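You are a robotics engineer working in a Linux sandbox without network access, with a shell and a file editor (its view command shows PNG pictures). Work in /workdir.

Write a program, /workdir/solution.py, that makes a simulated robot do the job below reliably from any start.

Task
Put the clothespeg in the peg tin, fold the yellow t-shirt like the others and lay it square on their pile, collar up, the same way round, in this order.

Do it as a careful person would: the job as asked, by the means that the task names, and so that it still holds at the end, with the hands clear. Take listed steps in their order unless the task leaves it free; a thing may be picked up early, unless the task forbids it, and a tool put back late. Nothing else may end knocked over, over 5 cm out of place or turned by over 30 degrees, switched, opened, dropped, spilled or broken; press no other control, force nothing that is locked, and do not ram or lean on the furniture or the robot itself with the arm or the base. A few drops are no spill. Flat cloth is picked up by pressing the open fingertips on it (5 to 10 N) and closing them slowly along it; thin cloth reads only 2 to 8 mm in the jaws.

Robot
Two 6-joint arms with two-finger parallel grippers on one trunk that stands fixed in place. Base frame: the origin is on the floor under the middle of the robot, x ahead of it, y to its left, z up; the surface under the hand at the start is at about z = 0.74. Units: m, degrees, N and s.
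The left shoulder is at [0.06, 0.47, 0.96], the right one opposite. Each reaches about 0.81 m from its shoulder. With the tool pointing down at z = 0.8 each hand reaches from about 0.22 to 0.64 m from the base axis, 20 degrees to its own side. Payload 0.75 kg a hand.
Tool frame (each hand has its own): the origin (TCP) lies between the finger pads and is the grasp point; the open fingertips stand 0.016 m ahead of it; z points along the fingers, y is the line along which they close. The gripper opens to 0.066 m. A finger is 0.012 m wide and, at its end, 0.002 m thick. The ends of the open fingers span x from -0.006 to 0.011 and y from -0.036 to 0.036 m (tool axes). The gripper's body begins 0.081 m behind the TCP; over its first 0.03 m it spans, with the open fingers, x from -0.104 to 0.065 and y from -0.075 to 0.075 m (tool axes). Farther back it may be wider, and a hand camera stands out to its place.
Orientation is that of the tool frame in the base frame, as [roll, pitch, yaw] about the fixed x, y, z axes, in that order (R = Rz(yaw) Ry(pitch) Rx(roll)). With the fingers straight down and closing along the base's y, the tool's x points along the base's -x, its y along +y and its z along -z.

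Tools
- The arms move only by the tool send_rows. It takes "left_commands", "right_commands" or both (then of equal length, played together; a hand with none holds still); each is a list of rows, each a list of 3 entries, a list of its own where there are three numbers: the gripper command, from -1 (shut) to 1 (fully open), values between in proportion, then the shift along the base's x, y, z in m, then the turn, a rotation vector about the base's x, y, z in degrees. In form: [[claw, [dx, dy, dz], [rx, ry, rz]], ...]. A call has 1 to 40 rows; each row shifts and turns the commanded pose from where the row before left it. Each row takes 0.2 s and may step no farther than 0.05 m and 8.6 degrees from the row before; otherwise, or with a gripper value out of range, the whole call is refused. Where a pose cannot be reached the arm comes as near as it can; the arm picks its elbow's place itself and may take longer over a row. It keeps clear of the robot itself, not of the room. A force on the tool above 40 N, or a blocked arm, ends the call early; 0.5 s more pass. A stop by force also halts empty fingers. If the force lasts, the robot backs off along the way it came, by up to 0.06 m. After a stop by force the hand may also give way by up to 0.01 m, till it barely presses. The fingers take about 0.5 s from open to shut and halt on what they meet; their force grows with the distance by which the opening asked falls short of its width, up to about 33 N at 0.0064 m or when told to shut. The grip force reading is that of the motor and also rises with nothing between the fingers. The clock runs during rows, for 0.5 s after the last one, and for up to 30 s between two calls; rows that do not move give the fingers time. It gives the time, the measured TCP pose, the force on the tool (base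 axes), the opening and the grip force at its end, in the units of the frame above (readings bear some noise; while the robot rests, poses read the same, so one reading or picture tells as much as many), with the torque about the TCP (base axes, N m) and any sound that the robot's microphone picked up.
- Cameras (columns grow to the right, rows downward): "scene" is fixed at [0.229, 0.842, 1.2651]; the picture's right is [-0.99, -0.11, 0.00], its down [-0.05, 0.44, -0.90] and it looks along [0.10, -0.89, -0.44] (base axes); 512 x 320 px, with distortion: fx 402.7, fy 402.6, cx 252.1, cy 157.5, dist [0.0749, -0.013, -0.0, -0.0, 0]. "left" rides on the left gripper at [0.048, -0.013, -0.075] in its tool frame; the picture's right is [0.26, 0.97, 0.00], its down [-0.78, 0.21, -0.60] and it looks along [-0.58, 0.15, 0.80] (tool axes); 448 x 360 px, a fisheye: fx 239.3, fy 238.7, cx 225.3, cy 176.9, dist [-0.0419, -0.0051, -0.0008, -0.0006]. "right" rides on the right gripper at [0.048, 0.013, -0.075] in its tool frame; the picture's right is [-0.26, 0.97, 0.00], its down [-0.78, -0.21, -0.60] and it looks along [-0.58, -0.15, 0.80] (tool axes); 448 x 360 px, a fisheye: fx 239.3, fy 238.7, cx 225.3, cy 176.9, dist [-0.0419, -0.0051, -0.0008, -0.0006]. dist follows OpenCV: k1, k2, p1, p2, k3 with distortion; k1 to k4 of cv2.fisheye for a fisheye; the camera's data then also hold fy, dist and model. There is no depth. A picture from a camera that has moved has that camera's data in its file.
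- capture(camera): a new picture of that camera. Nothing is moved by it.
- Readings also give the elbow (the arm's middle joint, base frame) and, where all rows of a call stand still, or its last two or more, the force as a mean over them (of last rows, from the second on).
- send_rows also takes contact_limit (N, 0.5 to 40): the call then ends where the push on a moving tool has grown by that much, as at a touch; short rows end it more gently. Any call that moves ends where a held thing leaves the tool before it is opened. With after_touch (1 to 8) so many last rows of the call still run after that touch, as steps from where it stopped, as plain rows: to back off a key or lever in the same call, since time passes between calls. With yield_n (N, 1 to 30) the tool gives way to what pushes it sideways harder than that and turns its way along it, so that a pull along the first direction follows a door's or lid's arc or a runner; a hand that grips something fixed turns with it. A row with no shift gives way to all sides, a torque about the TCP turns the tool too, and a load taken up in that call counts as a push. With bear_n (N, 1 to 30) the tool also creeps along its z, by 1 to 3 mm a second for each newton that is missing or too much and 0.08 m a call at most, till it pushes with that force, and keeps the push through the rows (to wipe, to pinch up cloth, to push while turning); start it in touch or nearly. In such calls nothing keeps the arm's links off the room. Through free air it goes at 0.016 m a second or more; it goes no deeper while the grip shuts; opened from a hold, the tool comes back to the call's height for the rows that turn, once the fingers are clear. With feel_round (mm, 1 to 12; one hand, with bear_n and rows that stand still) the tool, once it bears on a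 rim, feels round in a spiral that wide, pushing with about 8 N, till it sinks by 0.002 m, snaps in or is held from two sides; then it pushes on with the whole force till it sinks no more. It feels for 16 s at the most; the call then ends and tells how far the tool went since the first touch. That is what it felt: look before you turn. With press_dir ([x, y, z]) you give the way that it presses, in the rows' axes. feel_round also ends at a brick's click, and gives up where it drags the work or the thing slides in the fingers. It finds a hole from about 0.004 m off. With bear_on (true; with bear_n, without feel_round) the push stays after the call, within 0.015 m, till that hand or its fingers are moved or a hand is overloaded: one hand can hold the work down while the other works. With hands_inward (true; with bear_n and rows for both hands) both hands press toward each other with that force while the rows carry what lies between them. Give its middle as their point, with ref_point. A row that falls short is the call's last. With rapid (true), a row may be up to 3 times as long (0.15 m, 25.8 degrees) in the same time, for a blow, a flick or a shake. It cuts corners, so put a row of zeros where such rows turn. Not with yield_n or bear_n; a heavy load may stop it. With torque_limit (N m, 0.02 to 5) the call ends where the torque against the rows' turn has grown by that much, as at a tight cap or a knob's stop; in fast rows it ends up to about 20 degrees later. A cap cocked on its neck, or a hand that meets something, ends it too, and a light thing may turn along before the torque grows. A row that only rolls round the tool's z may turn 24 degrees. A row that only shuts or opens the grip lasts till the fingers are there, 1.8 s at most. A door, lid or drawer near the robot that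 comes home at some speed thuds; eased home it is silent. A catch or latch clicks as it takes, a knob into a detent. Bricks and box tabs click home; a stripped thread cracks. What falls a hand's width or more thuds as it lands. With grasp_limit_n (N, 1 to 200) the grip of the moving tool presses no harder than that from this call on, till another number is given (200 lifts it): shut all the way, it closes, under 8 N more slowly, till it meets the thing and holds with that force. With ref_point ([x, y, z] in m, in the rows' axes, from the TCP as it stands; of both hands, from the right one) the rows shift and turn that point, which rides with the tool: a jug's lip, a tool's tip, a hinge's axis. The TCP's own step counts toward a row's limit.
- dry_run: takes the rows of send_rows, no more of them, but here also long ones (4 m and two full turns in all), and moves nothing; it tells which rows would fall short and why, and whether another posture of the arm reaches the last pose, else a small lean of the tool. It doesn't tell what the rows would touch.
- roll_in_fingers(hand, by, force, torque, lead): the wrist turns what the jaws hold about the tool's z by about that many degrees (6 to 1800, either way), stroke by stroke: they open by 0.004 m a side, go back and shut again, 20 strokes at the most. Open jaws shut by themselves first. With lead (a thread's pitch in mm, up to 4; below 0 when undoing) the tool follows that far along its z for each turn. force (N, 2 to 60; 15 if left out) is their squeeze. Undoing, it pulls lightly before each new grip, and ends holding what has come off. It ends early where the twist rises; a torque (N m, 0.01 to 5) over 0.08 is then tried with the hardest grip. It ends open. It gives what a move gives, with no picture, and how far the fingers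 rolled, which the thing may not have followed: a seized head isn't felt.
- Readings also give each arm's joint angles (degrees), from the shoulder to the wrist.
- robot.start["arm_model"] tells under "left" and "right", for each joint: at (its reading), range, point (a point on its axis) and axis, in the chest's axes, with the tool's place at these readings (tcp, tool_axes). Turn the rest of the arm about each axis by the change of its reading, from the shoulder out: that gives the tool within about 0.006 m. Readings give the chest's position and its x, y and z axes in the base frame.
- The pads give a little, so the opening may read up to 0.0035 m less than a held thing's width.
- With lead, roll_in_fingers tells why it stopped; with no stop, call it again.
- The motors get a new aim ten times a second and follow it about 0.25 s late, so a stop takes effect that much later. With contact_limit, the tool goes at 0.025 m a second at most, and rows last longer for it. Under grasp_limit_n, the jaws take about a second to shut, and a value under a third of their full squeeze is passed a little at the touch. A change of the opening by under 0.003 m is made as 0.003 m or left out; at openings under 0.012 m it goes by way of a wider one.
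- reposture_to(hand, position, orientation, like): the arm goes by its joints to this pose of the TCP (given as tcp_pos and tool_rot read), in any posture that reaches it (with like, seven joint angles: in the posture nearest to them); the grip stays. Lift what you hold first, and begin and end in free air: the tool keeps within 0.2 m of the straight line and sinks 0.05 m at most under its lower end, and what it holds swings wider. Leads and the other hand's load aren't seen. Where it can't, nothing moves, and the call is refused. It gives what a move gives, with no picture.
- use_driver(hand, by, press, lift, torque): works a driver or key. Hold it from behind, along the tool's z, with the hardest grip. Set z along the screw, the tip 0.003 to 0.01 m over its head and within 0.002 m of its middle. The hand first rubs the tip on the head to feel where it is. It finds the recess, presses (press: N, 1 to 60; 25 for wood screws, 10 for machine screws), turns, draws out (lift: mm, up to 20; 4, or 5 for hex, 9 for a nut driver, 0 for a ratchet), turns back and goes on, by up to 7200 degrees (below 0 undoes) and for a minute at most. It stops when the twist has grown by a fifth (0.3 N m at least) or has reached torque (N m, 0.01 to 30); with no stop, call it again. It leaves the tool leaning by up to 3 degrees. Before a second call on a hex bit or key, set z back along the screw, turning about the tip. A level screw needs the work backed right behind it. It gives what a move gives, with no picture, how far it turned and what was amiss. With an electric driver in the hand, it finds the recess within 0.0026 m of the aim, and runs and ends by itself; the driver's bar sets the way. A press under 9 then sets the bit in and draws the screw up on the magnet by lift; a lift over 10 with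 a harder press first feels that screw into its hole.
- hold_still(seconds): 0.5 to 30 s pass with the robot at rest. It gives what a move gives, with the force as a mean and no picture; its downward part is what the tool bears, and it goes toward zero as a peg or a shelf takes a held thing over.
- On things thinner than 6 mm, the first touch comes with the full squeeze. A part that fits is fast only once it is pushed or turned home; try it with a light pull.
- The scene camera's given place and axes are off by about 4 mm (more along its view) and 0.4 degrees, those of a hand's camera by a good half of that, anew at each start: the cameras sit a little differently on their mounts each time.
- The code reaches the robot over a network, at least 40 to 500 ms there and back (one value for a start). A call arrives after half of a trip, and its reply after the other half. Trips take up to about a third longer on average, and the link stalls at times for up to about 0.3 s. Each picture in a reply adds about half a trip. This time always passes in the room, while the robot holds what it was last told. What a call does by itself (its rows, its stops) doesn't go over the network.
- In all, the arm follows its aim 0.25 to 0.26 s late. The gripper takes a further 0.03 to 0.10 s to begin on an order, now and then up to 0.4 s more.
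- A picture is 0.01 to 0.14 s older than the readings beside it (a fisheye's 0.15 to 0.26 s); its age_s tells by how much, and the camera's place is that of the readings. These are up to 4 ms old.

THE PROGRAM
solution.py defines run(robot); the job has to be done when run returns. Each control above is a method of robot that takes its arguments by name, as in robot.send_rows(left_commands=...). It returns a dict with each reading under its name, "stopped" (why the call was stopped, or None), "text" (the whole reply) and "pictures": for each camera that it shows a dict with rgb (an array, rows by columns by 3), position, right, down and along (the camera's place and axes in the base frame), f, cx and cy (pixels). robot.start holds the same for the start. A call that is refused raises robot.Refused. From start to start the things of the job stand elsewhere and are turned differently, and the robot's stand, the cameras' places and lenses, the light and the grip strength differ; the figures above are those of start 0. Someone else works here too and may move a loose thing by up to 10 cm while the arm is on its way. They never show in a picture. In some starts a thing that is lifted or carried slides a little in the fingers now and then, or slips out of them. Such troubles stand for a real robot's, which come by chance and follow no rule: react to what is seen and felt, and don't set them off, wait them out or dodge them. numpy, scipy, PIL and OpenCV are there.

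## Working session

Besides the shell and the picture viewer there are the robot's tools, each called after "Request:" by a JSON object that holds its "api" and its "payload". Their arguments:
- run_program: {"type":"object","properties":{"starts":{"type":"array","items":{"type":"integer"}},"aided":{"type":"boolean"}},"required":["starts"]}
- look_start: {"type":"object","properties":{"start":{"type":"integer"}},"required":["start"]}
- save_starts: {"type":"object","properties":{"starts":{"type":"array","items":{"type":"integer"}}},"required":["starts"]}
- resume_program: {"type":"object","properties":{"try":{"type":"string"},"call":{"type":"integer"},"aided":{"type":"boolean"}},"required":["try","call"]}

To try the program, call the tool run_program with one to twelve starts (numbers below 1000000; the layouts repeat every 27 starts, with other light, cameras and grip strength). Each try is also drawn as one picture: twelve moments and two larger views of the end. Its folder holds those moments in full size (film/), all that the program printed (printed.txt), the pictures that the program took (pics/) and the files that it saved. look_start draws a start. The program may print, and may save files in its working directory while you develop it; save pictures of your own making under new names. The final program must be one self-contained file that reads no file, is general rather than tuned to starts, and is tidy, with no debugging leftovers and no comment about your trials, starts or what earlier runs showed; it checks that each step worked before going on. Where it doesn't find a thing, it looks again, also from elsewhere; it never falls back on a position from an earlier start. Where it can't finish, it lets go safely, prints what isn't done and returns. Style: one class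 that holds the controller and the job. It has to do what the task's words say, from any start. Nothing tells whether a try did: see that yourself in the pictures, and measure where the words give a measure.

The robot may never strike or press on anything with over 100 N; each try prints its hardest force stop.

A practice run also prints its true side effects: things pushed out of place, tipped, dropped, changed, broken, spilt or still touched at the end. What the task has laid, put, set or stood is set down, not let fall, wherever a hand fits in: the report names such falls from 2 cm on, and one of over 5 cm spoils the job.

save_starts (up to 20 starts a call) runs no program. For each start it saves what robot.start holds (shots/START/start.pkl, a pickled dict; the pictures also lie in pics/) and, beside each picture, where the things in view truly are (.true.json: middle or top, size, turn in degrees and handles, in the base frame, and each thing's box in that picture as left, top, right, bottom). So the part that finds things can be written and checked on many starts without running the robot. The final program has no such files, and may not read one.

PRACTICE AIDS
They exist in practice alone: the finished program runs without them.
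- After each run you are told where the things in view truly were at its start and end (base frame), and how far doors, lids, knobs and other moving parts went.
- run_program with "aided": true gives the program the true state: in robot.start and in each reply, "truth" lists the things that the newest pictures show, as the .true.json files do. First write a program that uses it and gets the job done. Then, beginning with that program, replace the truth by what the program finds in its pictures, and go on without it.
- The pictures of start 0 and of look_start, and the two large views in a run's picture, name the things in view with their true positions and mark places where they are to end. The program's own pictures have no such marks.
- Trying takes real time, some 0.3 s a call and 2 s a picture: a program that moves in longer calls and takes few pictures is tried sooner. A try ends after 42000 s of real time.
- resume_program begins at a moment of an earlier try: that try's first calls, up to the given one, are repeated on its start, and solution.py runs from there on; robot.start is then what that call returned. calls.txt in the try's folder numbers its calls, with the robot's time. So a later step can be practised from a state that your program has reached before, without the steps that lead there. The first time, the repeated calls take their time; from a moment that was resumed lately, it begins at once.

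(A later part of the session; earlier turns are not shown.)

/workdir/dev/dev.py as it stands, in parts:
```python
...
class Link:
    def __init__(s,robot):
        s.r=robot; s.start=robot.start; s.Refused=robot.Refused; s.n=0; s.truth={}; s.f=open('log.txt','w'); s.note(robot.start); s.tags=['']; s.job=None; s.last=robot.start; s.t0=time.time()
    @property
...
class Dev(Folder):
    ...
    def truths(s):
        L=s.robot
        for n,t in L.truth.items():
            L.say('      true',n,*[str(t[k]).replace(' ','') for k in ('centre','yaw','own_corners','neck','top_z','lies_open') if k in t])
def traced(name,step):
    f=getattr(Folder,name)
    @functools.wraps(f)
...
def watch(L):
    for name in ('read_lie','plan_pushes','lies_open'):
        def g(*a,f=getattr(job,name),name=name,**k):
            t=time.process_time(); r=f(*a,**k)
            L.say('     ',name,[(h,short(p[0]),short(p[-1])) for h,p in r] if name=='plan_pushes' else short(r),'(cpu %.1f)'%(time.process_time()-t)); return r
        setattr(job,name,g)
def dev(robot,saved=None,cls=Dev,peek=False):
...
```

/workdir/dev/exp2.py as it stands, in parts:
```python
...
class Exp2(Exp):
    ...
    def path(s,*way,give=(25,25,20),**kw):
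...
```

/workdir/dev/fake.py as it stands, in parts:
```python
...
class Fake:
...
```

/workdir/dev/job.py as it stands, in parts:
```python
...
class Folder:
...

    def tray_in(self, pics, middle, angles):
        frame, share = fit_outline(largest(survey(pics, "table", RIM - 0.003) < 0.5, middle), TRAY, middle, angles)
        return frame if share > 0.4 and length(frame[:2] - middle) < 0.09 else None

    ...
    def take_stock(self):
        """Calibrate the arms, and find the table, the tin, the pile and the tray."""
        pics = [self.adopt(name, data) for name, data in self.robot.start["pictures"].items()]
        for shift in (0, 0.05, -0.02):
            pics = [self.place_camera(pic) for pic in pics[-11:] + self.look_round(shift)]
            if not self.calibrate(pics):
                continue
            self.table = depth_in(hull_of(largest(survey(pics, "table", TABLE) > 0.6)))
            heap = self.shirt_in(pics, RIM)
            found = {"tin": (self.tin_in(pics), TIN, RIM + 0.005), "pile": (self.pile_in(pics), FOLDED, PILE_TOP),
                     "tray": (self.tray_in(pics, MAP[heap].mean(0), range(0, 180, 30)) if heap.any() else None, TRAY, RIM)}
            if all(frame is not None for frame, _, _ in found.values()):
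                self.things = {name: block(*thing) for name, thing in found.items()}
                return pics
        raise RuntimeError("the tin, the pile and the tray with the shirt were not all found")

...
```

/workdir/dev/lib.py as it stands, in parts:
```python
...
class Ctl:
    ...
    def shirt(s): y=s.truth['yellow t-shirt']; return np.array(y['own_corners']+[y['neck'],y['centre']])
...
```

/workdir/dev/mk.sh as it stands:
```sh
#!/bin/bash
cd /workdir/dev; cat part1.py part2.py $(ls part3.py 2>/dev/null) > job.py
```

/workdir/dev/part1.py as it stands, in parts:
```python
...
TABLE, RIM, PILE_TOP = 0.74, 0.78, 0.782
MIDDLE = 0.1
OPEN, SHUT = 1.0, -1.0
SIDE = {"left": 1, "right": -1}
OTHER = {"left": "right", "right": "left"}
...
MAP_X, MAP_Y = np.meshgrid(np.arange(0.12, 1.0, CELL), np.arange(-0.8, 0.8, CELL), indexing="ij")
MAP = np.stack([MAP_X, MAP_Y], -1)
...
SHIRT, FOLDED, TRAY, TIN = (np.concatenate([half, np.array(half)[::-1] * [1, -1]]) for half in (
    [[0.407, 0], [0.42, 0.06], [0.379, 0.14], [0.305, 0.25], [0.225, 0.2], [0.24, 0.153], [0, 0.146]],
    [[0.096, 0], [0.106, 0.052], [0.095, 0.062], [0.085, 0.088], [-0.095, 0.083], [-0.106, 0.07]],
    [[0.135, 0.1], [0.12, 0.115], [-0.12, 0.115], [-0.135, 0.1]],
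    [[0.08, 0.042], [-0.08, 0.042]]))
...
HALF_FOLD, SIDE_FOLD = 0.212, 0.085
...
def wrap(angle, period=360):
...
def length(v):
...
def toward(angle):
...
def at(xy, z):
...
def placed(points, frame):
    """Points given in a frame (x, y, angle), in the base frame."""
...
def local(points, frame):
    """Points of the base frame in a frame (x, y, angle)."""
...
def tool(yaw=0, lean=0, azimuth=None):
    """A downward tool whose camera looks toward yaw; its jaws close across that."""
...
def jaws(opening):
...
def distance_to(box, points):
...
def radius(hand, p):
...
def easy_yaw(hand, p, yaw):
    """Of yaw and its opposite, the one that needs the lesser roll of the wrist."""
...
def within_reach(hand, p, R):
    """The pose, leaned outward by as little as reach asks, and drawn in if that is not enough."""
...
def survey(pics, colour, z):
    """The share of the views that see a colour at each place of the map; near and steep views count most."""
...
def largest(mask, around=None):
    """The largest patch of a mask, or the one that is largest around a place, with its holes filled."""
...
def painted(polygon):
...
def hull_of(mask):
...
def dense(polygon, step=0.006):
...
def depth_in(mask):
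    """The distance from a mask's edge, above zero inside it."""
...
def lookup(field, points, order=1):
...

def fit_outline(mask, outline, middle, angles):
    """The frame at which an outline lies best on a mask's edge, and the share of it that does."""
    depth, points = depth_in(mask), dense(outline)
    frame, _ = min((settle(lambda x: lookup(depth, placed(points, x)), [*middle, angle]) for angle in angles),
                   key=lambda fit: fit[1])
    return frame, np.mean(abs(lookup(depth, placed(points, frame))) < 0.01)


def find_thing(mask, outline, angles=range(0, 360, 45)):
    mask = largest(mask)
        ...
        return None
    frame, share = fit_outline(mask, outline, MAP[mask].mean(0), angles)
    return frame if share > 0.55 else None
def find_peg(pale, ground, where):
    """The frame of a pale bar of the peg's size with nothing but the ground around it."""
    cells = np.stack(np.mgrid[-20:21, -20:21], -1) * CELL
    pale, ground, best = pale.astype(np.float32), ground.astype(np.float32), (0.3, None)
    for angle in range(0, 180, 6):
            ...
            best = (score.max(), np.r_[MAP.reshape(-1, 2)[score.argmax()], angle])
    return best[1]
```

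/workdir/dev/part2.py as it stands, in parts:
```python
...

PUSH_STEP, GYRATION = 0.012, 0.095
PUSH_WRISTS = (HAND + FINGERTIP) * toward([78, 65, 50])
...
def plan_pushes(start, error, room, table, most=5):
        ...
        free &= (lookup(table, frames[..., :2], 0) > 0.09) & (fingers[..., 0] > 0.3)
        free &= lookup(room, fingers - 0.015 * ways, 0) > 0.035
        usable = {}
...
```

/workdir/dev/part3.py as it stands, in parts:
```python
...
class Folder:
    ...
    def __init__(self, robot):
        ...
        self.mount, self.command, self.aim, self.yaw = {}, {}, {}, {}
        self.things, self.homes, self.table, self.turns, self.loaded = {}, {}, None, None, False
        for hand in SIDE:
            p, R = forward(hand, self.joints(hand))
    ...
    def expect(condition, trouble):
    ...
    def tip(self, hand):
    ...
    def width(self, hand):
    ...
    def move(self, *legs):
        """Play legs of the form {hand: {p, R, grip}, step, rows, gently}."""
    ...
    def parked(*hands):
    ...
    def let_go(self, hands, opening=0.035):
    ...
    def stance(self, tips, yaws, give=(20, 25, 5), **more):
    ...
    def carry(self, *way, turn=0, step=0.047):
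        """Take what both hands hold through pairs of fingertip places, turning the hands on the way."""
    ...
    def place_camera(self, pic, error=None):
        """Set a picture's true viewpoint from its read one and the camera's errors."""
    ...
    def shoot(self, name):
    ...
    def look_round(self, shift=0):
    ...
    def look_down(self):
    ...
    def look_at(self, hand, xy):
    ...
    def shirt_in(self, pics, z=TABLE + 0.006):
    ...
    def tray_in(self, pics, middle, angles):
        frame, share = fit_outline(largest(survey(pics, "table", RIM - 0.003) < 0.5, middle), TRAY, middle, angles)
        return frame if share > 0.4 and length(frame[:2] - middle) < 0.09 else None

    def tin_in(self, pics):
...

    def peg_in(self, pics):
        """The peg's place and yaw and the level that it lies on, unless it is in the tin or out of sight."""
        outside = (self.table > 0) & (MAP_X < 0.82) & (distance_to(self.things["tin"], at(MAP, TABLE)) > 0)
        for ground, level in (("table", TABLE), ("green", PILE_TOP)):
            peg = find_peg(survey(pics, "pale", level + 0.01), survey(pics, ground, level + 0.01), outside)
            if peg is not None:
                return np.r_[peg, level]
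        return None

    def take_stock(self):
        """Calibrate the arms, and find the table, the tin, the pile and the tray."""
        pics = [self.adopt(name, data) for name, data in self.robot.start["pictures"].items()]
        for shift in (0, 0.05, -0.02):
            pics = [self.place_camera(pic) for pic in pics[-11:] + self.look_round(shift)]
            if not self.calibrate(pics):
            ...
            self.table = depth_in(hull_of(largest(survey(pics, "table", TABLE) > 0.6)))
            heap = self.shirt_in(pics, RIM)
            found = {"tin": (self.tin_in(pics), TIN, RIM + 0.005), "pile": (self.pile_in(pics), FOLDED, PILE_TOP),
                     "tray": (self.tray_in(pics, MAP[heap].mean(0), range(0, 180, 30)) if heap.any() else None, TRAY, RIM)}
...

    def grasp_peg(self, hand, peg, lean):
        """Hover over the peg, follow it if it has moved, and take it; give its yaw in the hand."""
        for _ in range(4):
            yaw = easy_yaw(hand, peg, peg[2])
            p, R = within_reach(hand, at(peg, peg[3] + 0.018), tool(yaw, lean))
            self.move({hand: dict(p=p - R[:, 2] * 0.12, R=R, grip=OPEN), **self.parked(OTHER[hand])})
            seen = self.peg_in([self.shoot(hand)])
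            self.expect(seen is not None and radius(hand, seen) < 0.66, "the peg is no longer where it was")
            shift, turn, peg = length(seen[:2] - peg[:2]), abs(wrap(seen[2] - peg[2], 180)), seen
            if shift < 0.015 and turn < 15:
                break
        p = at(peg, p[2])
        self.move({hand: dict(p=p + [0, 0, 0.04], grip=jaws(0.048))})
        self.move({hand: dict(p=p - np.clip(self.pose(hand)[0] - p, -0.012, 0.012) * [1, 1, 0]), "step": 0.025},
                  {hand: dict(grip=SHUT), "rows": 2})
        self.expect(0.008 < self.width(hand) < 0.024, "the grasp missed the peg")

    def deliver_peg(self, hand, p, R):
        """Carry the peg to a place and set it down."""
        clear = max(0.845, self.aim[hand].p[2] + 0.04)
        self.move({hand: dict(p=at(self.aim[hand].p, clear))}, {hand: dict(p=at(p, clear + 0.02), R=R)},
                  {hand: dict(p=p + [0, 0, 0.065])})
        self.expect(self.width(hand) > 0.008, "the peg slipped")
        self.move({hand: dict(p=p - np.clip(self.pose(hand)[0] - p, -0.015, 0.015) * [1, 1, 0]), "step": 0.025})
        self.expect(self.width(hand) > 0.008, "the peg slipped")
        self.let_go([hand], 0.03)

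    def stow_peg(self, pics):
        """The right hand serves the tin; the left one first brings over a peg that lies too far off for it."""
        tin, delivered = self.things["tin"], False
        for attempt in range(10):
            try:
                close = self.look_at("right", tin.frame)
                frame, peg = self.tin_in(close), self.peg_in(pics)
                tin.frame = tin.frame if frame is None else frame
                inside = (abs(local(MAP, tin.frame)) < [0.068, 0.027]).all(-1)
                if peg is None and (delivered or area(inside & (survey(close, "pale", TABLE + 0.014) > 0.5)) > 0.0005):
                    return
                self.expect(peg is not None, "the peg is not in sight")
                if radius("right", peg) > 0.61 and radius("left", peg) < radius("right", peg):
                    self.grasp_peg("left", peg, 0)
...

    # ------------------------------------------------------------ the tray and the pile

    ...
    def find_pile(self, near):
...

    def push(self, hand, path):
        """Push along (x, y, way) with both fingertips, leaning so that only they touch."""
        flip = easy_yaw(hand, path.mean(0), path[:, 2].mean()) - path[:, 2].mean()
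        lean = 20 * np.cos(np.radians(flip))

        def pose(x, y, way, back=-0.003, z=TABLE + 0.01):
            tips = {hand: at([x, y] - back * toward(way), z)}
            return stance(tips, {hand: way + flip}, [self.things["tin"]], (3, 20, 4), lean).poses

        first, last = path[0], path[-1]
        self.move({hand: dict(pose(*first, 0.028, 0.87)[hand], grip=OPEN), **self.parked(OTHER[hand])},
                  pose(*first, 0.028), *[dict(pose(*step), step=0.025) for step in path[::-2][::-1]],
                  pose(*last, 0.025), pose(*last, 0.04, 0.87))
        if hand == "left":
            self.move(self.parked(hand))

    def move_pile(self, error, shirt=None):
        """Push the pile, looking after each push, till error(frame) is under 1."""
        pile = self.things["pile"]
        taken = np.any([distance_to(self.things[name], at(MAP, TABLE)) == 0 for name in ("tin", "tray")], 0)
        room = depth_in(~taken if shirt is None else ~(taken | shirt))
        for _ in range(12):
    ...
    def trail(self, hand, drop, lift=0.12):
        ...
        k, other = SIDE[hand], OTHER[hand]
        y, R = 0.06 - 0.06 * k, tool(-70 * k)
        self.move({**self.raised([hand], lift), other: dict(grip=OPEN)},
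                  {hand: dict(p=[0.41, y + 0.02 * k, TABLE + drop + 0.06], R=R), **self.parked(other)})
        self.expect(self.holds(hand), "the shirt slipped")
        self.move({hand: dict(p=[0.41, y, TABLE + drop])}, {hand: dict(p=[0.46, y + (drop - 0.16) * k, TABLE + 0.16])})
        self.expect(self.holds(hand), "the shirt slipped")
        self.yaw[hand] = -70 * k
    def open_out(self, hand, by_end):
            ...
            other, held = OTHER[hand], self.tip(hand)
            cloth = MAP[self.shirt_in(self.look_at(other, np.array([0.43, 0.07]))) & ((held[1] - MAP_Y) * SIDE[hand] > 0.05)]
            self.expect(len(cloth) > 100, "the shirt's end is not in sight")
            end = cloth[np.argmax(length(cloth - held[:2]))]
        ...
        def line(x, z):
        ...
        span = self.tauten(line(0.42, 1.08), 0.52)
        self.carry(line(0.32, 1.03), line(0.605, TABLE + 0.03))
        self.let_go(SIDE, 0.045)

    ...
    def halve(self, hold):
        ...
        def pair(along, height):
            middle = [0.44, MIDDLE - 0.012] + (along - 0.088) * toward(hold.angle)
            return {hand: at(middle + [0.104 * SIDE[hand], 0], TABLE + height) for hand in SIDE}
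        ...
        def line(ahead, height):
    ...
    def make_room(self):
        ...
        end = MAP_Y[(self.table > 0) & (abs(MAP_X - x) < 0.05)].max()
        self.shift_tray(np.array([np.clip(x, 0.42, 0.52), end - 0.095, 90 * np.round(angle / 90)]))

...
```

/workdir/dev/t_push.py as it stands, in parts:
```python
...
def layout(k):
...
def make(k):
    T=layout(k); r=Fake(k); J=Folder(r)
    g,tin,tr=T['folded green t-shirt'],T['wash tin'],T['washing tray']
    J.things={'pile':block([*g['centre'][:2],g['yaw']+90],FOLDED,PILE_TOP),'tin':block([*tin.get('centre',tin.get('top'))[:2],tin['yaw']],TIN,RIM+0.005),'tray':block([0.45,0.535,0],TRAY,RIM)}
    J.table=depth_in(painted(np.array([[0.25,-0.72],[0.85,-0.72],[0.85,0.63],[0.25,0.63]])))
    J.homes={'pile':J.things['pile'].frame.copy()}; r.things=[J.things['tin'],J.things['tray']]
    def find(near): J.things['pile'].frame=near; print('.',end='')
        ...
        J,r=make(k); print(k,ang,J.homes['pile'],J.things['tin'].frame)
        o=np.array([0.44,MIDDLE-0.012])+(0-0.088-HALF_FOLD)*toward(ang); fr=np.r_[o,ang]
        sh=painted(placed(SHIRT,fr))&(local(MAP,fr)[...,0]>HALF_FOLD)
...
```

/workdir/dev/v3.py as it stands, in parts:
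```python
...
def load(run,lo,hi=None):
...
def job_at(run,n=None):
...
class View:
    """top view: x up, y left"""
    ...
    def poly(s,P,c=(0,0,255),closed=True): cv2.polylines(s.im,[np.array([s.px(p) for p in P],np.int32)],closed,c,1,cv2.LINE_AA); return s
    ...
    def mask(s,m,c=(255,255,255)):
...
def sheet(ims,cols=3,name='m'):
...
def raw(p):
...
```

View /workdir/dev/out/m.png

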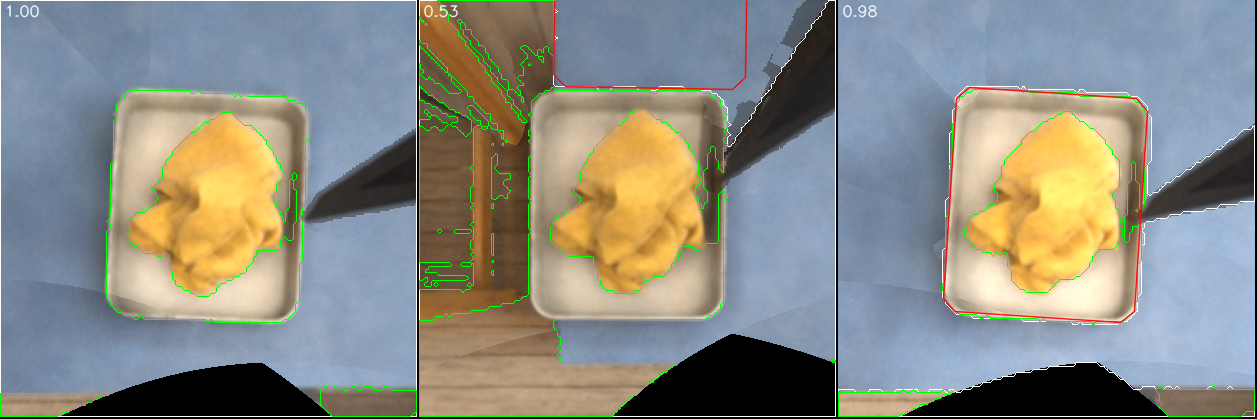

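```bash
cd /workdir/dev; cat > ed.py <<'E'
def sub(f,*pairs):
    s=open('/workdir/dev/'+f).read()
    for a,b in zip(pairs[::2],pairs[1::2]):
        assert s.count(a)==1,(s.count(a),a[:80])
        s=s.replace(a,b)
    open('/workdir/dev/'+f,'w').write(s)
def between(f,a,b,new):
    s=open('/workdir/dev/'+f).read(); assert s.count(a)==1,a; i=s.index(a); j=s.index(b,i+1)
    open('/workdir/dev/'+f,'w').write(s[:i]+new+s[j:])
E
python3 - <<'E'
from ed import *
sub('part3.py',
"""        frame, share = fit_outline(largest(survey(pics, "table", RIM - 0.003) < 0.5, middle), TRAY, middle, angles)
        return frame if share > 0.4 and length(frame[:2] - middle) < 0.09 else None
""","""        filled = (survey(pics, "pale", RIM - 0.003) + survey(pics, "yellow", RIM - 0.003) > 0.5) & (self.table > 0.005)
        frame, share = fit_outline(largest(filled, middle), TRAY, middle, angles)
        return frame if share > 0.5 and length(frame[:2] - middle) < 0.14 else None
""",
"""        self.things, self.homes, self.table, self.turns, self.loaded = {}, {}, None, None, False
""","""        self.things, self.homes, self.table, self.edge, self.turns, self.loaded = {}, {}, None, None, None, False
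""",
"""            heap = self.shirt_in(pics, RIM)
""","""            self.edge, heap = MAP_X[(self.table > 0) & (abs(MAP_Y) < 0.2)].min(initial=1), self.shirt_in(pics, RIM)
""")
between('part3.py','    def peg_in(','    def take_stock(','''    def peg_in(self, pics):
        """The peg's place and yaw and the level that it lies on; its level is the table's if it is well in the tin."""
        tin = self.things["tin"]
        apart = distance_to(tin, at(MAP, TABLE))
        outside = (self.table > 0) & (MAP_X < 0.82) & (apart > 0)
        for grounds, level, where in ((["table"], TABLE, outside), (["green", "table"], PILE_TOP, outside),
                                      (["red", "table"], TABLE + 0.012, apart < 0.01)):
            ground = sum(survey(pics, colour, level + 0.01) for colour in grounds)
            peg = find_peg(survey(pics, "pale", level + 0.01), ground, where)
            if peg is not None:
                return np.r_[peg, level]
        return None

''')
between('part3.py','    def grasp_peg(','    # ------------------------------------------------------------ the tray and','''    def grasp_peg(self, hand, peg, lean):
        """Hover over the peg, follow it if it has moved, and take it by its middle."""
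        for _ in range(4):
            yaw = easy_yaw(hand, peg, peg[2])
            p, R = within_reach(hand, at(peg, peg[3] + 0.018), tool(yaw, lean))
            hover = p - R[:, 2] * 0.13 - at(toward(yaw), 0) * 0.03
            self.move({hand: dict(p=hover, R=R, grip=OPEN), **self.parked(OTHER[hand])})
            seen = self.peg_in([self.shoot(hand)])
            self.expect(seen is not None and radius(hand, seen) < 0.72, "the peg is no longer where it was")
            shift, turn, peg = length(seen[:2] - peg[:2]), abs(wrap(seen[2] - peg[2], 180)), seen
            if shift < 0.015 and turn < 15:
                break
        p = at(peg, peg[3] + 0.018)
        self.move({hand: dict(p=p + [0, 0, 0.04], grip=jaws(0.04))})
        self.move({hand: dict(p=p - np.clip(self.pose(hand)[0] - p, -0.012, 0.012) * [1, 1, 0]), "step": 0.025},
                  {hand: dict(grip=SHUT), "rows": 2})
        self.expect(0.008 < self.width(hand) < 0.024, "the grasp missed the peg")

    def deliver_peg(self, hand, p, R):
        """Carry the peg to a place and set it down."""
        clear = max(0.845, self.aim[hand].p[2] + 0.04)
        self.move({hand: dict(p=at(self.aim[hand].p, clear))}, {hand: dict(p=at(p, clear + 0.02), R=R)},
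                  {hand: dict(p=p + [0, 0, 0.065])})
        self.expect(self.width(hand) > 0.008, "the peg slipped")
        self.move({hand: dict(p=p - np.clip(self.pose(hand)[0] - p, -0.015, 0.015) * [1, 1, 0]), "step": 0.025})
        self.expect(self.width(hand) > 0.008, "the peg slipped")
        self.let_go([hand], 0.03)

    def stow_peg(self, pics):
        """The right hand serves the tin; the left one first brings over a peg that lies too far off for it."""
        tin = self.things["tin"]
        for attempt in range(10):
            try:
                close = self.look_at("right", tin.frame)
                frame, peg = self.tin_in(close), self.peg_in(pics + close)
                tin.frame = tin.frame if frame is None else frame
                self.expect(peg is not None, "the peg is not in sight")
                ends = local(placed([[0.055, 0], [-0.055, 0]], peg[:3]), tin.frame)
                if (abs(ends) < tin.half - 0.002).all():
                    return
                if radius("right", peg) > 0.61 and radius("left", peg) < radius("right", peg):
                    self.grasp_peg("left", peg, 0)
                    self.deliver_peg("left", np.array([max(0.38, self.edge + 0.09), -0.03, TABLE + 0.019]), tool(-20))
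                    pics = self.look_down()
                else:
                    p = at(tin.frame, TABLE + 0.024)
                    R = within_reach("right", p, tool(easy_yaw("right", p, tin.frame[2])))[1]
                    self.grasp_peg("right", peg, np.clip(np.degrees(np.arcsin(-R[2, 0])), -25, 25))
                    self.deliver_peg("right", p + at(R[:2, 2] * 0.006, 0.006 * abs(R[2, 1])), R)
                    pics = []
            except RuntimeError as trouble:
                print("Peg:", trouble)
                self.let_go(SIDE, 0.04)
                pics = self.look_round(0.02 * (attempt % 3))
        raise RuntimeError("the peg could not be brought into the tin")

''')
between('part3.py','    def push(','    def move_pile(','''    def push(self, hand, path):
        """Push along (x, y, way) with both fingertips, low and leaning so that only they touch the bottom shirt."""
        flip = easy_yaw(hand, path.mean(0), path[:, 2].mean()) - path[:, 2].mean()
        lean = 22 * np.cos(np.radians(flip))

        def pose(x, y, way, back=0.002, z=TABLE + 0.003):
            tips = {hand: at([x, y] - back * toward(way), z)}
            return stance(tips, {hand: way + flip}, [self.things["tin"]], (3, 20, 4), lean).poses

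        first, last = path[0], path[-1]
        for back in (RUN_UP, RUN_UP + 0.02):
            self.move({hand: dict(pose(*first, back, 0.86)[hand], grip=OPEN), **self.parked(OTHER[hand])},
                      pose(*first, back, 0.78), pose(*first, back))
            if self.tip(hand)[2] < TABLE + 0.014:
                break
        self.move(*[dict(pose(*step), step=0.025) for step in path[::-2][::-1]], dict(pose(*last), rows=1),
                  pose(*last, 0.025, TABLE + 0.01), pose(*last, 0.04, 0.87))
        if hand == "left":
            self.move(self.parked(hand))

''')
sub('part3.py',
"np.array([np.clip(x, 0.42, 0.52), end - 0.095,","np.array([x, end - 0.095,",
"""        y, R = 0.06 - 0.06 * k, tool(-70 * k)
""","""        x, y, R = max(0.41, self.edge + 0.11), 0.06 - 0.06 * k, tool(-70 * k)
""",
"{hand: dict(p=[0.41, y + 0.02 * k,","{hand: dict(p=[x, y + 0.02 * k,",
"""        self.move({hand: dict(p=[0.41, y, TABLE + drop])}, {hand: dict(p=[0.46, y + (drop - 0.16) * k, TABLE + 0.16])})
""","""        self.move({hand: dict(p=[x, y, TABLE + drop])}, {hand: dict(p=[x + 0.05, y + (drop - 0.16) * k, TABLE + 0.16])})
""",
"""            cloth = MAP[self.shirt_in(self.look_at(other, np.array([0.43, 0.07]))) & ((held[1] - MAP_Y) * SIDE[hand] > 0.05)]
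""","""            mask = self.shirt_in(self.look_at(other, np.array([held[0] - 0.03, 0.07])))
            cloth = MAP[mask & ((held[1] - MAP_Y) * SIDE[hand] > 0.05)]
""",
"""        self.carry(line(0.32, 1.03), line(0.605, TABLE + 0.03))
""","""        far = max(0.605, self.edge + 0.29)
        self.carry(line(far - 0.285, 1.03), line(far, TABLE + 0.03))
""",
"middle = [0.44, MIDDLE - 0.012] +","middle = [max(0.44, self.edge + 0.135), MIDDLE - 0.012] +")
sub('part2.py',"PUSH_STEP, GYRATION = 0.012, 0.095","PUSH_STEP, RUN_UP, GYRATION = 0.012, 0.04, 0.095",
"free &= lookup(room, fingers - 0.015 * ways, 0) > 0.035","free &= lookup(room, fingers - np.where(travel > 0, 0.015, RUN_UP)[:, None] * ways, 0) > 0.03")
sub('dev.py',"""        for n,t in L.truth.items():
""","""        for n,t in L.truth.items():
            if n.split()[-1] in('pot','spool') or L.shown.get(n)==str(t.get('centre'))+str(t.get('yaw')) and 'folded' not in n: continue
            L.shown[n]=str(t.get('centre'))+str(t.get('yaw'))
""","s.t0=time.time()","s.t0=time.time(); s.shown={}")
sub('t_push.py',"[[0.25,-0.72],[0.85,-0.72],[0.85,0.63],[0.25,0.63]])))","[[E,-0.72],[0.95,-0.72],[0.95,0.63],[E,0.63]]))); J.edge=E",
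"T=layout(k); r=Fake(k);","T=layout(k); E={8:.372,12:.212,2:.24,5:.22}.get(k,.27); r=Fake(k);",
"o=np.array([0.44,","o=np.array([max(0.44,J.edge+0.135),")
E
./mk.sh; python3 - <<'E'
from v3 import *
for run in ('017_start3','017_start5','017_start20'):
    J=job_at(run); 
    import re
    for ns in ([18,20],[36,38],[54,56]):
        P=load(run,ns); print(run,ns,J.peg_in(P),P[-1].truth['clothespeg']['centre'],J.tin_in(P))
    for ns in ([63,65],[72,74]):
        P=load(run,ns); t=P[-1].truth['washing tray']; print(J.tray_in(P,np.array(t['centre'][:2])+[0.05,0.06],t['yaw']+90+np.array([-15,15])),t['centre'],t['yaw'])
    P=load(run,1,16)
    for p in P: p.colours=None; J.place_camera(p)
    print(J.tray_in(P,MAP[J.shirt_in(P,RIM)].mean(0),range(0,180,30)),J.peg_in(P))
E
OMP_NUM_THREADS=1 python3 t_push.py 8 7 12| grep -v cpu
```

```text
017_start3 [18, 20] [  0.676  -0.376 102.      0.752] [0.438, 0.059, 0.748] [  0.71716428  -0.34359042 106.43904389]
017_start3 [36, 38] [  0.676  -0.376 102.      0.752] [0.351, -0.02, 0.748] [  0.71652749  -0.3430056  286.90834861]
017_start3 [54, 56] [  0.716  -0.296 102.      0.752] [0.708, -0.304, 0.775] [  0.71159519  -0.34420456 287.92731812]
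[ 0.55463446  0.28151321 -3.33132006] [0.551, 0.279, 0.76] -93.0
[0.52008304 0.46300614 1.13570348] [0.515, 0.482, 0.76] -90.0
[  0.5561922    0.27983068 176.83368434] [ 0.444  0.06  24.     0.74 ]
017_start5 [18, 20] None [0.481, 0.144, 0.748] [ 0.68233947 -0.38955526 63.51844766]
017_start5 [36, 38] [ 3.96e-01 -8.00e-02  1.56e+02  7.82e-01] [0.355, -0.015, 0.748] [  0.68259123  -0.38890248 242.92094763]
017_start5 [54, 56] [ 0.68  -0.396 60.     0.752] [0.687, -0.39, 0.752] [  0.68174897  -0.38824722 242.83897255]
[0.40213554 0.31361849 0.63831581] [0.399, 0.315, 0.76] -89.0
[ 0.41561698  0.45699203 -0.31640252] [0.411, 0.479, 0.76] -90.0
[0.40221547 0.31334522 0.55620197] [4.84e-01 1.40e-01 1.68e+02 7.40e-01]
017_start20 [18, 20] [ 0.396  0.116 18.     0.782] [0.395, 0.168, 0.748] [ 6.96776705e-01 -2.07719805e-01  3.03640774e+02]
017_start20 [36, 38] [ 3.56e-01 -1.60e-02  1.56e+02  7.40e-01] [0.365, -0.017, 0.748] [ 6.96416370e-01 -2.07837489e-01  3.04084919e+02]
017_start20 [54, 56] [  0.704  -0.204 126.      0.752] [0.717, -0.201, 0.752] [ 6.86971159e-01 -2.11156110e-01  3.06017568e+02]
[  0.47427686   0.43450009 -13.25021346] [0.481, 0.431, 0.76] -104.0
[0.46614361 0.6123425  0.1997019 ] [0.474, 0.629, 0.76] -90.0
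[  0.47389375   0.43240157 -13.40936667] [0.388 0.168 6.    0.74 ]
8 90 [ 0.512 -0.324 -1.   ] [  0.742  -0.307 -69.   ]
...   fault/effort [0.     0.8072]   fetch t=26 {} []
   fault/effort [1.0000e-04 2.8916e+00]   drape t=19 {} []
....   fault/effort [0.     0.8801]   back t=33 {} []
8 -90 [ 0.512 -0.324 -1.   ] [  0.742  -0.307 -69.   ]
..   fault/effort [1.000e-04 9.933e-01]   fetch t=16 {} []
   fault/effort [1.0000e-04 2.8343e+00]   drape t=15 {} []
..   fault/effort [1.000e-04 8.412e-01]   back t=14 {} []
7 90 [ 0.414 -0.426 -1.   ] [  0.638  -0.36  -86.   ]
...   fault/effort [0.   0.25]   fetch t=21 {} []
   fault/effort [1.0000e-04 2.1782e+00]   drape t=18 {} []
...   fault/effort [1.000e-04 9.815e-01]   back t=24 {} []
7 -90 [ 0.414 -0.426 -1.   ] [  0.638  -0.36  -86.   ]
..   fault/effort [2.000e-04 9.763e-01]   fetch t=14 {'right jump': 2} ['right jump 37', 'right jump 39']
   fault/effort [1.0000e-04 2.2108e+00]   drape t=17 {} []
...   fault/effort [4.0000e-04 2.0238e+00]   back t=28 {} []
12 90 [ 0.372 -0.459  3.   ] [   0.624   -0.492 -127.   ]
...   fault/effort [0.     0.2994]   fetch t=22 {'right jump': 1} ['right jump 44']
   fault/effort [1.0000e-04 2.1548e+00]   drape t=18 {} []
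..   fault/effort [1.0000e-04 1.0503e+00]   back t=16 {} []
12 -90 [ 0.372 -0.459  3.   ] [   0.624   -0.492 -127.   ]
...   fault/effort [0.    0.383]   fetch t=23 {} []
   fault/effort [1.0000e-04 2.2215e+00]   drape t=15 {} []
..   fault/effort [1.000e-04 8.075e-01]   back t=17 {} []
```

```bash
cd /workdir/dev; python3 - <<'E'
from ed import *
between('part3.py','    def peg_in(','    def take_stock(','''    def peg_in(self, pics):
        """The peg's place and yaw and the level that it lies on: the table, the pile or the tin."""
        tin, pile, finds = self.things["tin"], self.things["pile"], []
        on_table = (self.table > 0) & (MAP_X < 0.82) & (distance_to(tin, at(MAP, TABLE)) > 0.01)
        on_pile = distance_to(pile, at(MAP, TABLE)) == 0
        in_tin = (abs(local(MAP, tin.frame)) < tin.half - 0.012).all(-1)
        for colour, level, where in (("table", TABLE, on_table), ("green", PILE_TOP, on_pile),
                                     ("red", TABLE + 0.012, in_tin)):
            ground = sum(survey(pics, name, level + 0.01) for name in {colour, "table"})
            score, peg = find_peg(survey(pics, "pale", level + 0.01), ground, where)
            finds.append((score, np.r_[peg, level]))
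        score, peg = max(finds, key=lambda find: find[0])
        return peg if score > 0.3 else None

''')
sub('part1.py','''    """The frame of a pale bar of the peg's size with nothing but the ground around it."""''',
'''    """The best match for a pale bar of the peg's size with nothing but the ground around it: (score, frame)."""''',
"ground.astype(np.float32), (0.3, None)","ground.astype(np.float32), (0, np.zeros(3))",
"    return best[1]","    return best",
"""def fit_outline(mask, outline, middle, angles):
    \"\"\"The frame at which an outline lies best on a mask's edge, and the share of it that does.\"\"\"
    depth, points = depth_in(mask), dense(outline)
""","""def fit_outline(mask, points, middle, angles):
    \"\"\"The frame at which an outline's points lie best on a mask's edge, and the share of them that do.\"\"\"
    depth = depth_in(mask)
""","fit_outline(mask, outline, MAP[mask].mean(0), angles)","fit_outline(mask, dense(outline), MAP[mask].mean(0), angles)")
sub('part3.py',"""        frame, share = fit_outline(largest(filled, middle), TRAY, middle, angles)
""","""        rim = dense(TRAY)
        frame, share = fit_outline(largest(filled, middle), rim[rim[:, 1] < 0.08], middle, angles)
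""","range(0, 180, 30)) if heap.any()","range(-60, 90, 30)) if heap.any()",
"""    def tray_in(self, pics, middle, angles):
""","""    def tray_in(self, pics, middle, angles):
        \"\"\"The tray's frame, from all sides but its left one, which may overhang the table.\"\"\"
""")
sub('dev.py',"for name in ('read_lie','plan_pushes','lies_open'):","for name in ('read_lie','plan_pushes','lies_open','find_peg'):")
E
./mk.sh; python3 - <<'E'
from v3 import *
import job
f0=job.find_peg
def f(*a):
    r=f0(*a); print('%.2f'%r[0],end=' '); return r
job.find_peg=f
np.set_printoptions(precision=3,suppress=True)
for run in ('017_start3','017_start5','017_start20'):
    J=job_at(run); 
    for ns in ([18,20],[22],[36,38],[40],[54,56]):
        P=load(run,ns); print(run,ns,J.peg_in(P),P[-1].truth['clothespeg']['centre'])
    for ns in ([63,65],[72,74]):
        P=load(run,ns); t=P[-1].truth['washing tray']; print(J.tray_in(P,np.array(t['centre'][:2])+[0.05,0.06],t['yaw']+90+np.array([-15,15])),t['centre'],t['yaw'])
    P=load(run,1,16)
    for p in P: p.colours=None; J.place_camera(p)
    print(J.tray_in(P,MAP[J.shirt_in(P,RIM)].mean(0),range(-60,90,30)),J.peg_in(P))
E
```

```text
0.18 0.10 0.24 017_start3 [18, 20] None [0.438, 0.059, 0.748]
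0.69 0.00 0.00 017_start3 [22] [ 0.448  0.06  24.     0.74 ] [0.438, 0.059, 0.748]
0.24 0.28 0.22 017_start3 [36, 38] None [0.351, -0.02, 0.748]
0.35 0.09 0.40 017_start3 [40] [  0.688  -0.368 126.      0.752] [0.351, -0.02, 0.748]
0.13 0.03 0.76 017_start3 [54, 56] [  0.716  -0.296 102.      0.752] [0.708, -0.304, 0.775]
[ 0.554  0.279 -3.498] [0.551, 0.279, 0.76] -93.0
[ 0.52   0.481 -0.667] [0.515, 0.482, 0.76] -90.0
0.89 0.10 0.26 [ 0.556  0.278 -3.071] [ 0.444  0.06  24.     0.74 ]
0.09 0.00 0.18 017_start5 [18, 20] None [0.481, 0.144, 0.748]
0.77 0.00 0.00 017_start5 [22] [  0.488   0.14  168.      0.74 ] [0.481, 0.144, 0.748]
0.26 0.35 0.17 017_start5 [36, 38] [  0.396  -0.08  156.      0.782] [0.355, -0.015, 0.748]
0.72 0.23 0.19 017_start5 [40] [  0.36  -0.02 162.     0.74] [0.355, -0.015, 0.748]
0.08 0.00 0.88 017_start5 [54, 56] [ 0.68  -0.396 60.     0.752] [0.687, -0.39, 0.752]
[0.402 0.313 0.519] [0.399, 0.315, 0.76] -89.0
[ 0.416  0.478 -0.335] [0.411, 0.479, 0.76] -90.0
0.80 0.00 0.27 [0.402 0.312 0.568] [  0.484   0.14  168.      0.74 ]
0.30 0.04 0.32 017_start20 [18, 20] [  0.648  -0.208 120.      0.752] [0.395, 0.168, 0.748]
0.59 0.00 0.00 017_start20 [22] [0.392 0.168 6.    0.74 ] [0.395, 0.168, 0.748]
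0.71 0.44 0.32 017_start20 [36, 38] [  0.356  -0.016 156.      0.74 ] [0.365, -0.017, 0.748]
0.67 0.05 0.40 017_start20 [40] [  0.36   -0.016 162.      0.74 ] [0.365, -0.017, 0.748]
0.15 0.04 0.91 017_start20 [54, 56] [  0.704  -0.204 126.      0.752] [0.717, -0.201, 0.752]
[  0.474   0.436 -12.552] [0.481, 0.431, 0.76] -104.0
[0.466 0.649 1.755] [0.474, 0.629, 0.76] -90.0
0.99 0.05 0.32 [  0.473   0.43  -13.107] [0.388 0.168 6.    0.74 ]
```

```bash
cd /workdir/dev; python3 - <<'E'
from ed import *
sub('part3.py','''            ground = sum(survey(pics, name, level + 0.01) for name in {colour, "table"})
            score, peg = find_peg(survey(pics, "pale", level + 0.01), ground, where)
''','''            ground = sum(survey(pics, name, level + 0.01) for name in {colour, "table"})
            score, peg = find_peg(survey(pics, "pale", level + 0.01) * ~beyond, np.maximum(ground, beyond), where)
''','tin, pile, finds = self.things["tin"], self.things["pile"], []','tin, pile, beyond, finds = self.things["tin"], self.things["pile"], self.table < 0.008, []',
"on_table = (self.table > 0) & (MAP_X < 0.82)","on_table = (self.table > 0.02) & (MAP_X < 0.82)","return peg if score > 0.3 else None","return peg if score > 0.5 else None")
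E
./mk.sh; python3 - <<'E'
from v3 import *
ims=[]
for run,ns in (('017_start20',[63,65]),('017_start20',[72,74]),('017_start5',[72,74])):
    J=job_at(run); P=load(run,ns); t=P[-1].truth['washing tray']; c=t['centre']
    f=J.tray_in(P,np.array(t['centre'][:2]),t['yaw']+90+np.array([-15,15])); print(f,c)
    m=largest((survey(P, "pale", RIM - 0.003) + survey(P, "yellow", RIM - 0.003) > 0.5) & (J.table > 0.005),np.array(c[:2]))
    v=View(P,RIM,(c[0]-0.25,c[0]+0.25),(c[1]-0.25,c[1]+0.25),0.0012).mask(m).poly(placed(TRAY,f))
    ims+=[v]
sheet(ims+[raw(p) for p in load('017_start20',[63,72,74])])
E
```

```text
[  0.47422178   0.43563128 -12.55131955] [0.481, 0.431, 0.76]
[0.46554394 0.64865903 1.75804931] [0.474, 0.629, 0.76]
[ 0.41585152  0.47771827 -0.33474072] [0.411, 0.479, 0.76]
```

View /workdir/dev/out/m.png

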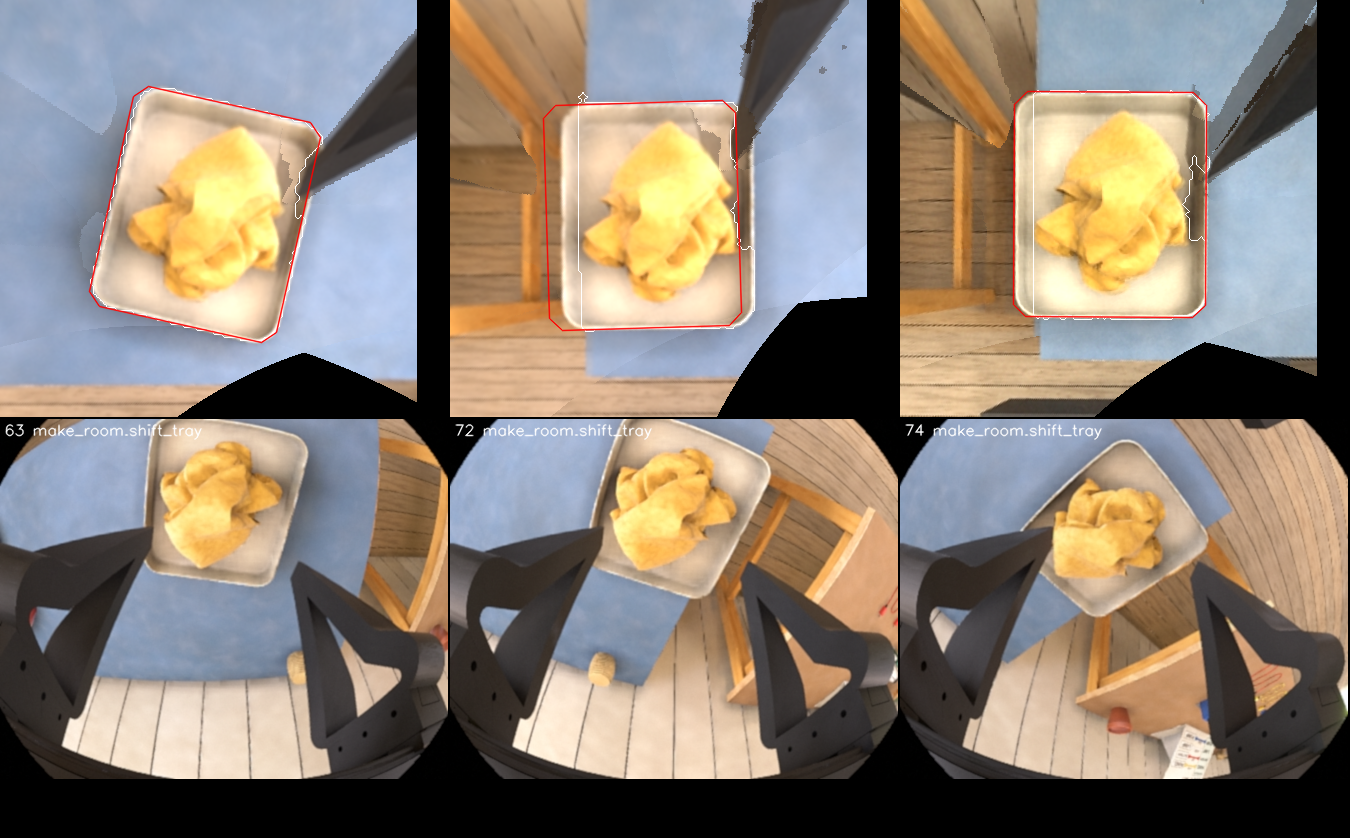

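```bash
cd /workdir/dev; python3 - <<'E'
from ed import *
sub('part3.py','fit_outline(largest(filled, middle), rim','fit_outline(hull_of(largest(filled, middle)), rim')
E
./mk.sh; python3 - <<'E'
from v3 import *
for run in ('017_start3','017_start5','017_start20'):
    J=job_at(run); 
    for ns in ([63,65],[72,74]):
        P=load(run,ns); t=P[-1].truth['washing tray']; print(J.tray_in(P,np.array(t['centre'][:2])+[0.05,0.06],t['yaw']+90+np.array([-15,15])),t['centre'],t['yaw'])
    P=load(run,1,16)
    for p in P: p.colours=None; J.place_camera(p)
    print(J.tray_in(P,MAP[J.shirt_in(P,RIM)].mean(0),range(-60,90,30)),J.peg_in(P),J.peg_in(load(run,[40])))
E
cd ..; cat > solution.py <<'E'
import sys; sys.path.insert(0,'/workdir/dev')
from dev import *
def run(robot):
    s=dev(robot)
    if not s.attempt(lambda: s.stow_peg(s.take_stock())): return
    s.find_pile(s.things["pile"].frame); s.homes = {name: s.things[name].frame.copy() for name in ("pile", "tray")}
    s.things['tray'].frame=np.array([0.45,0.55,0])
    ang=90 if s.homes['pile'][2]*1000%2<1.3 else -90
    o=np.array([max(0.44,s.edge+0.135),MIDDLE-0.012])+(0-0.088-HALF_FOLD)*toward(ang); fr=np.r_[o,ang]
    sh=painted(placed(SHIRT,fr))&(local(MAP,fr)[...,0]>HALF_FOLD)
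    s.attempt(s.fetch_pile,SimpleNamespace(frame=fr,fold=HALF_FOLD,mask=sh,top='left' if ang>0 else 'right'))
    s.attempt(s.return_pile)
E
```

```text
[ 0.55485023  0.2770037  -3.23460805] [0.551, 0.279, 0.76] -93.0
[ 0.52065982  0.47879195 -1.19937205] [0.515, 0.482, 0.76] -90.0
[ 0.55637806  0.2750226  -3.65306657] [ 0.444  0.06  24.     0.74 ] [ 3.72e-01 -2.80e-02  1.56e+02  7.40e-01]
[0.40204623 0.31073805 1.31713206] [0.399, 0.315, 0.76] -89.0
[ 0.41617072  0.47469903 -0.90001888] [0.411, 0.479, 0.76] -90.0
[0.40212474 0.30990224 0.36926609] [4.84e-01 1.40e-01 1.68e+02 7.40e-01] [ 3.60e-01 -2.00e-02  1.62e+02  7.40e-01]
[  0.47322774   0.43136768 -13.34277802] [0.481, 0.431, 0.76] -104.0
[0.4645057  0.63578983 4.52415954] [0.474, 0.629, 0.76] -90.0
[  0.47210796   0.4278251  -13.10987336] [0.388 0.168 6.    0.74 ] [ 3.60e-01 -1.60e-02  1.62e+02  7.40e-01]
```

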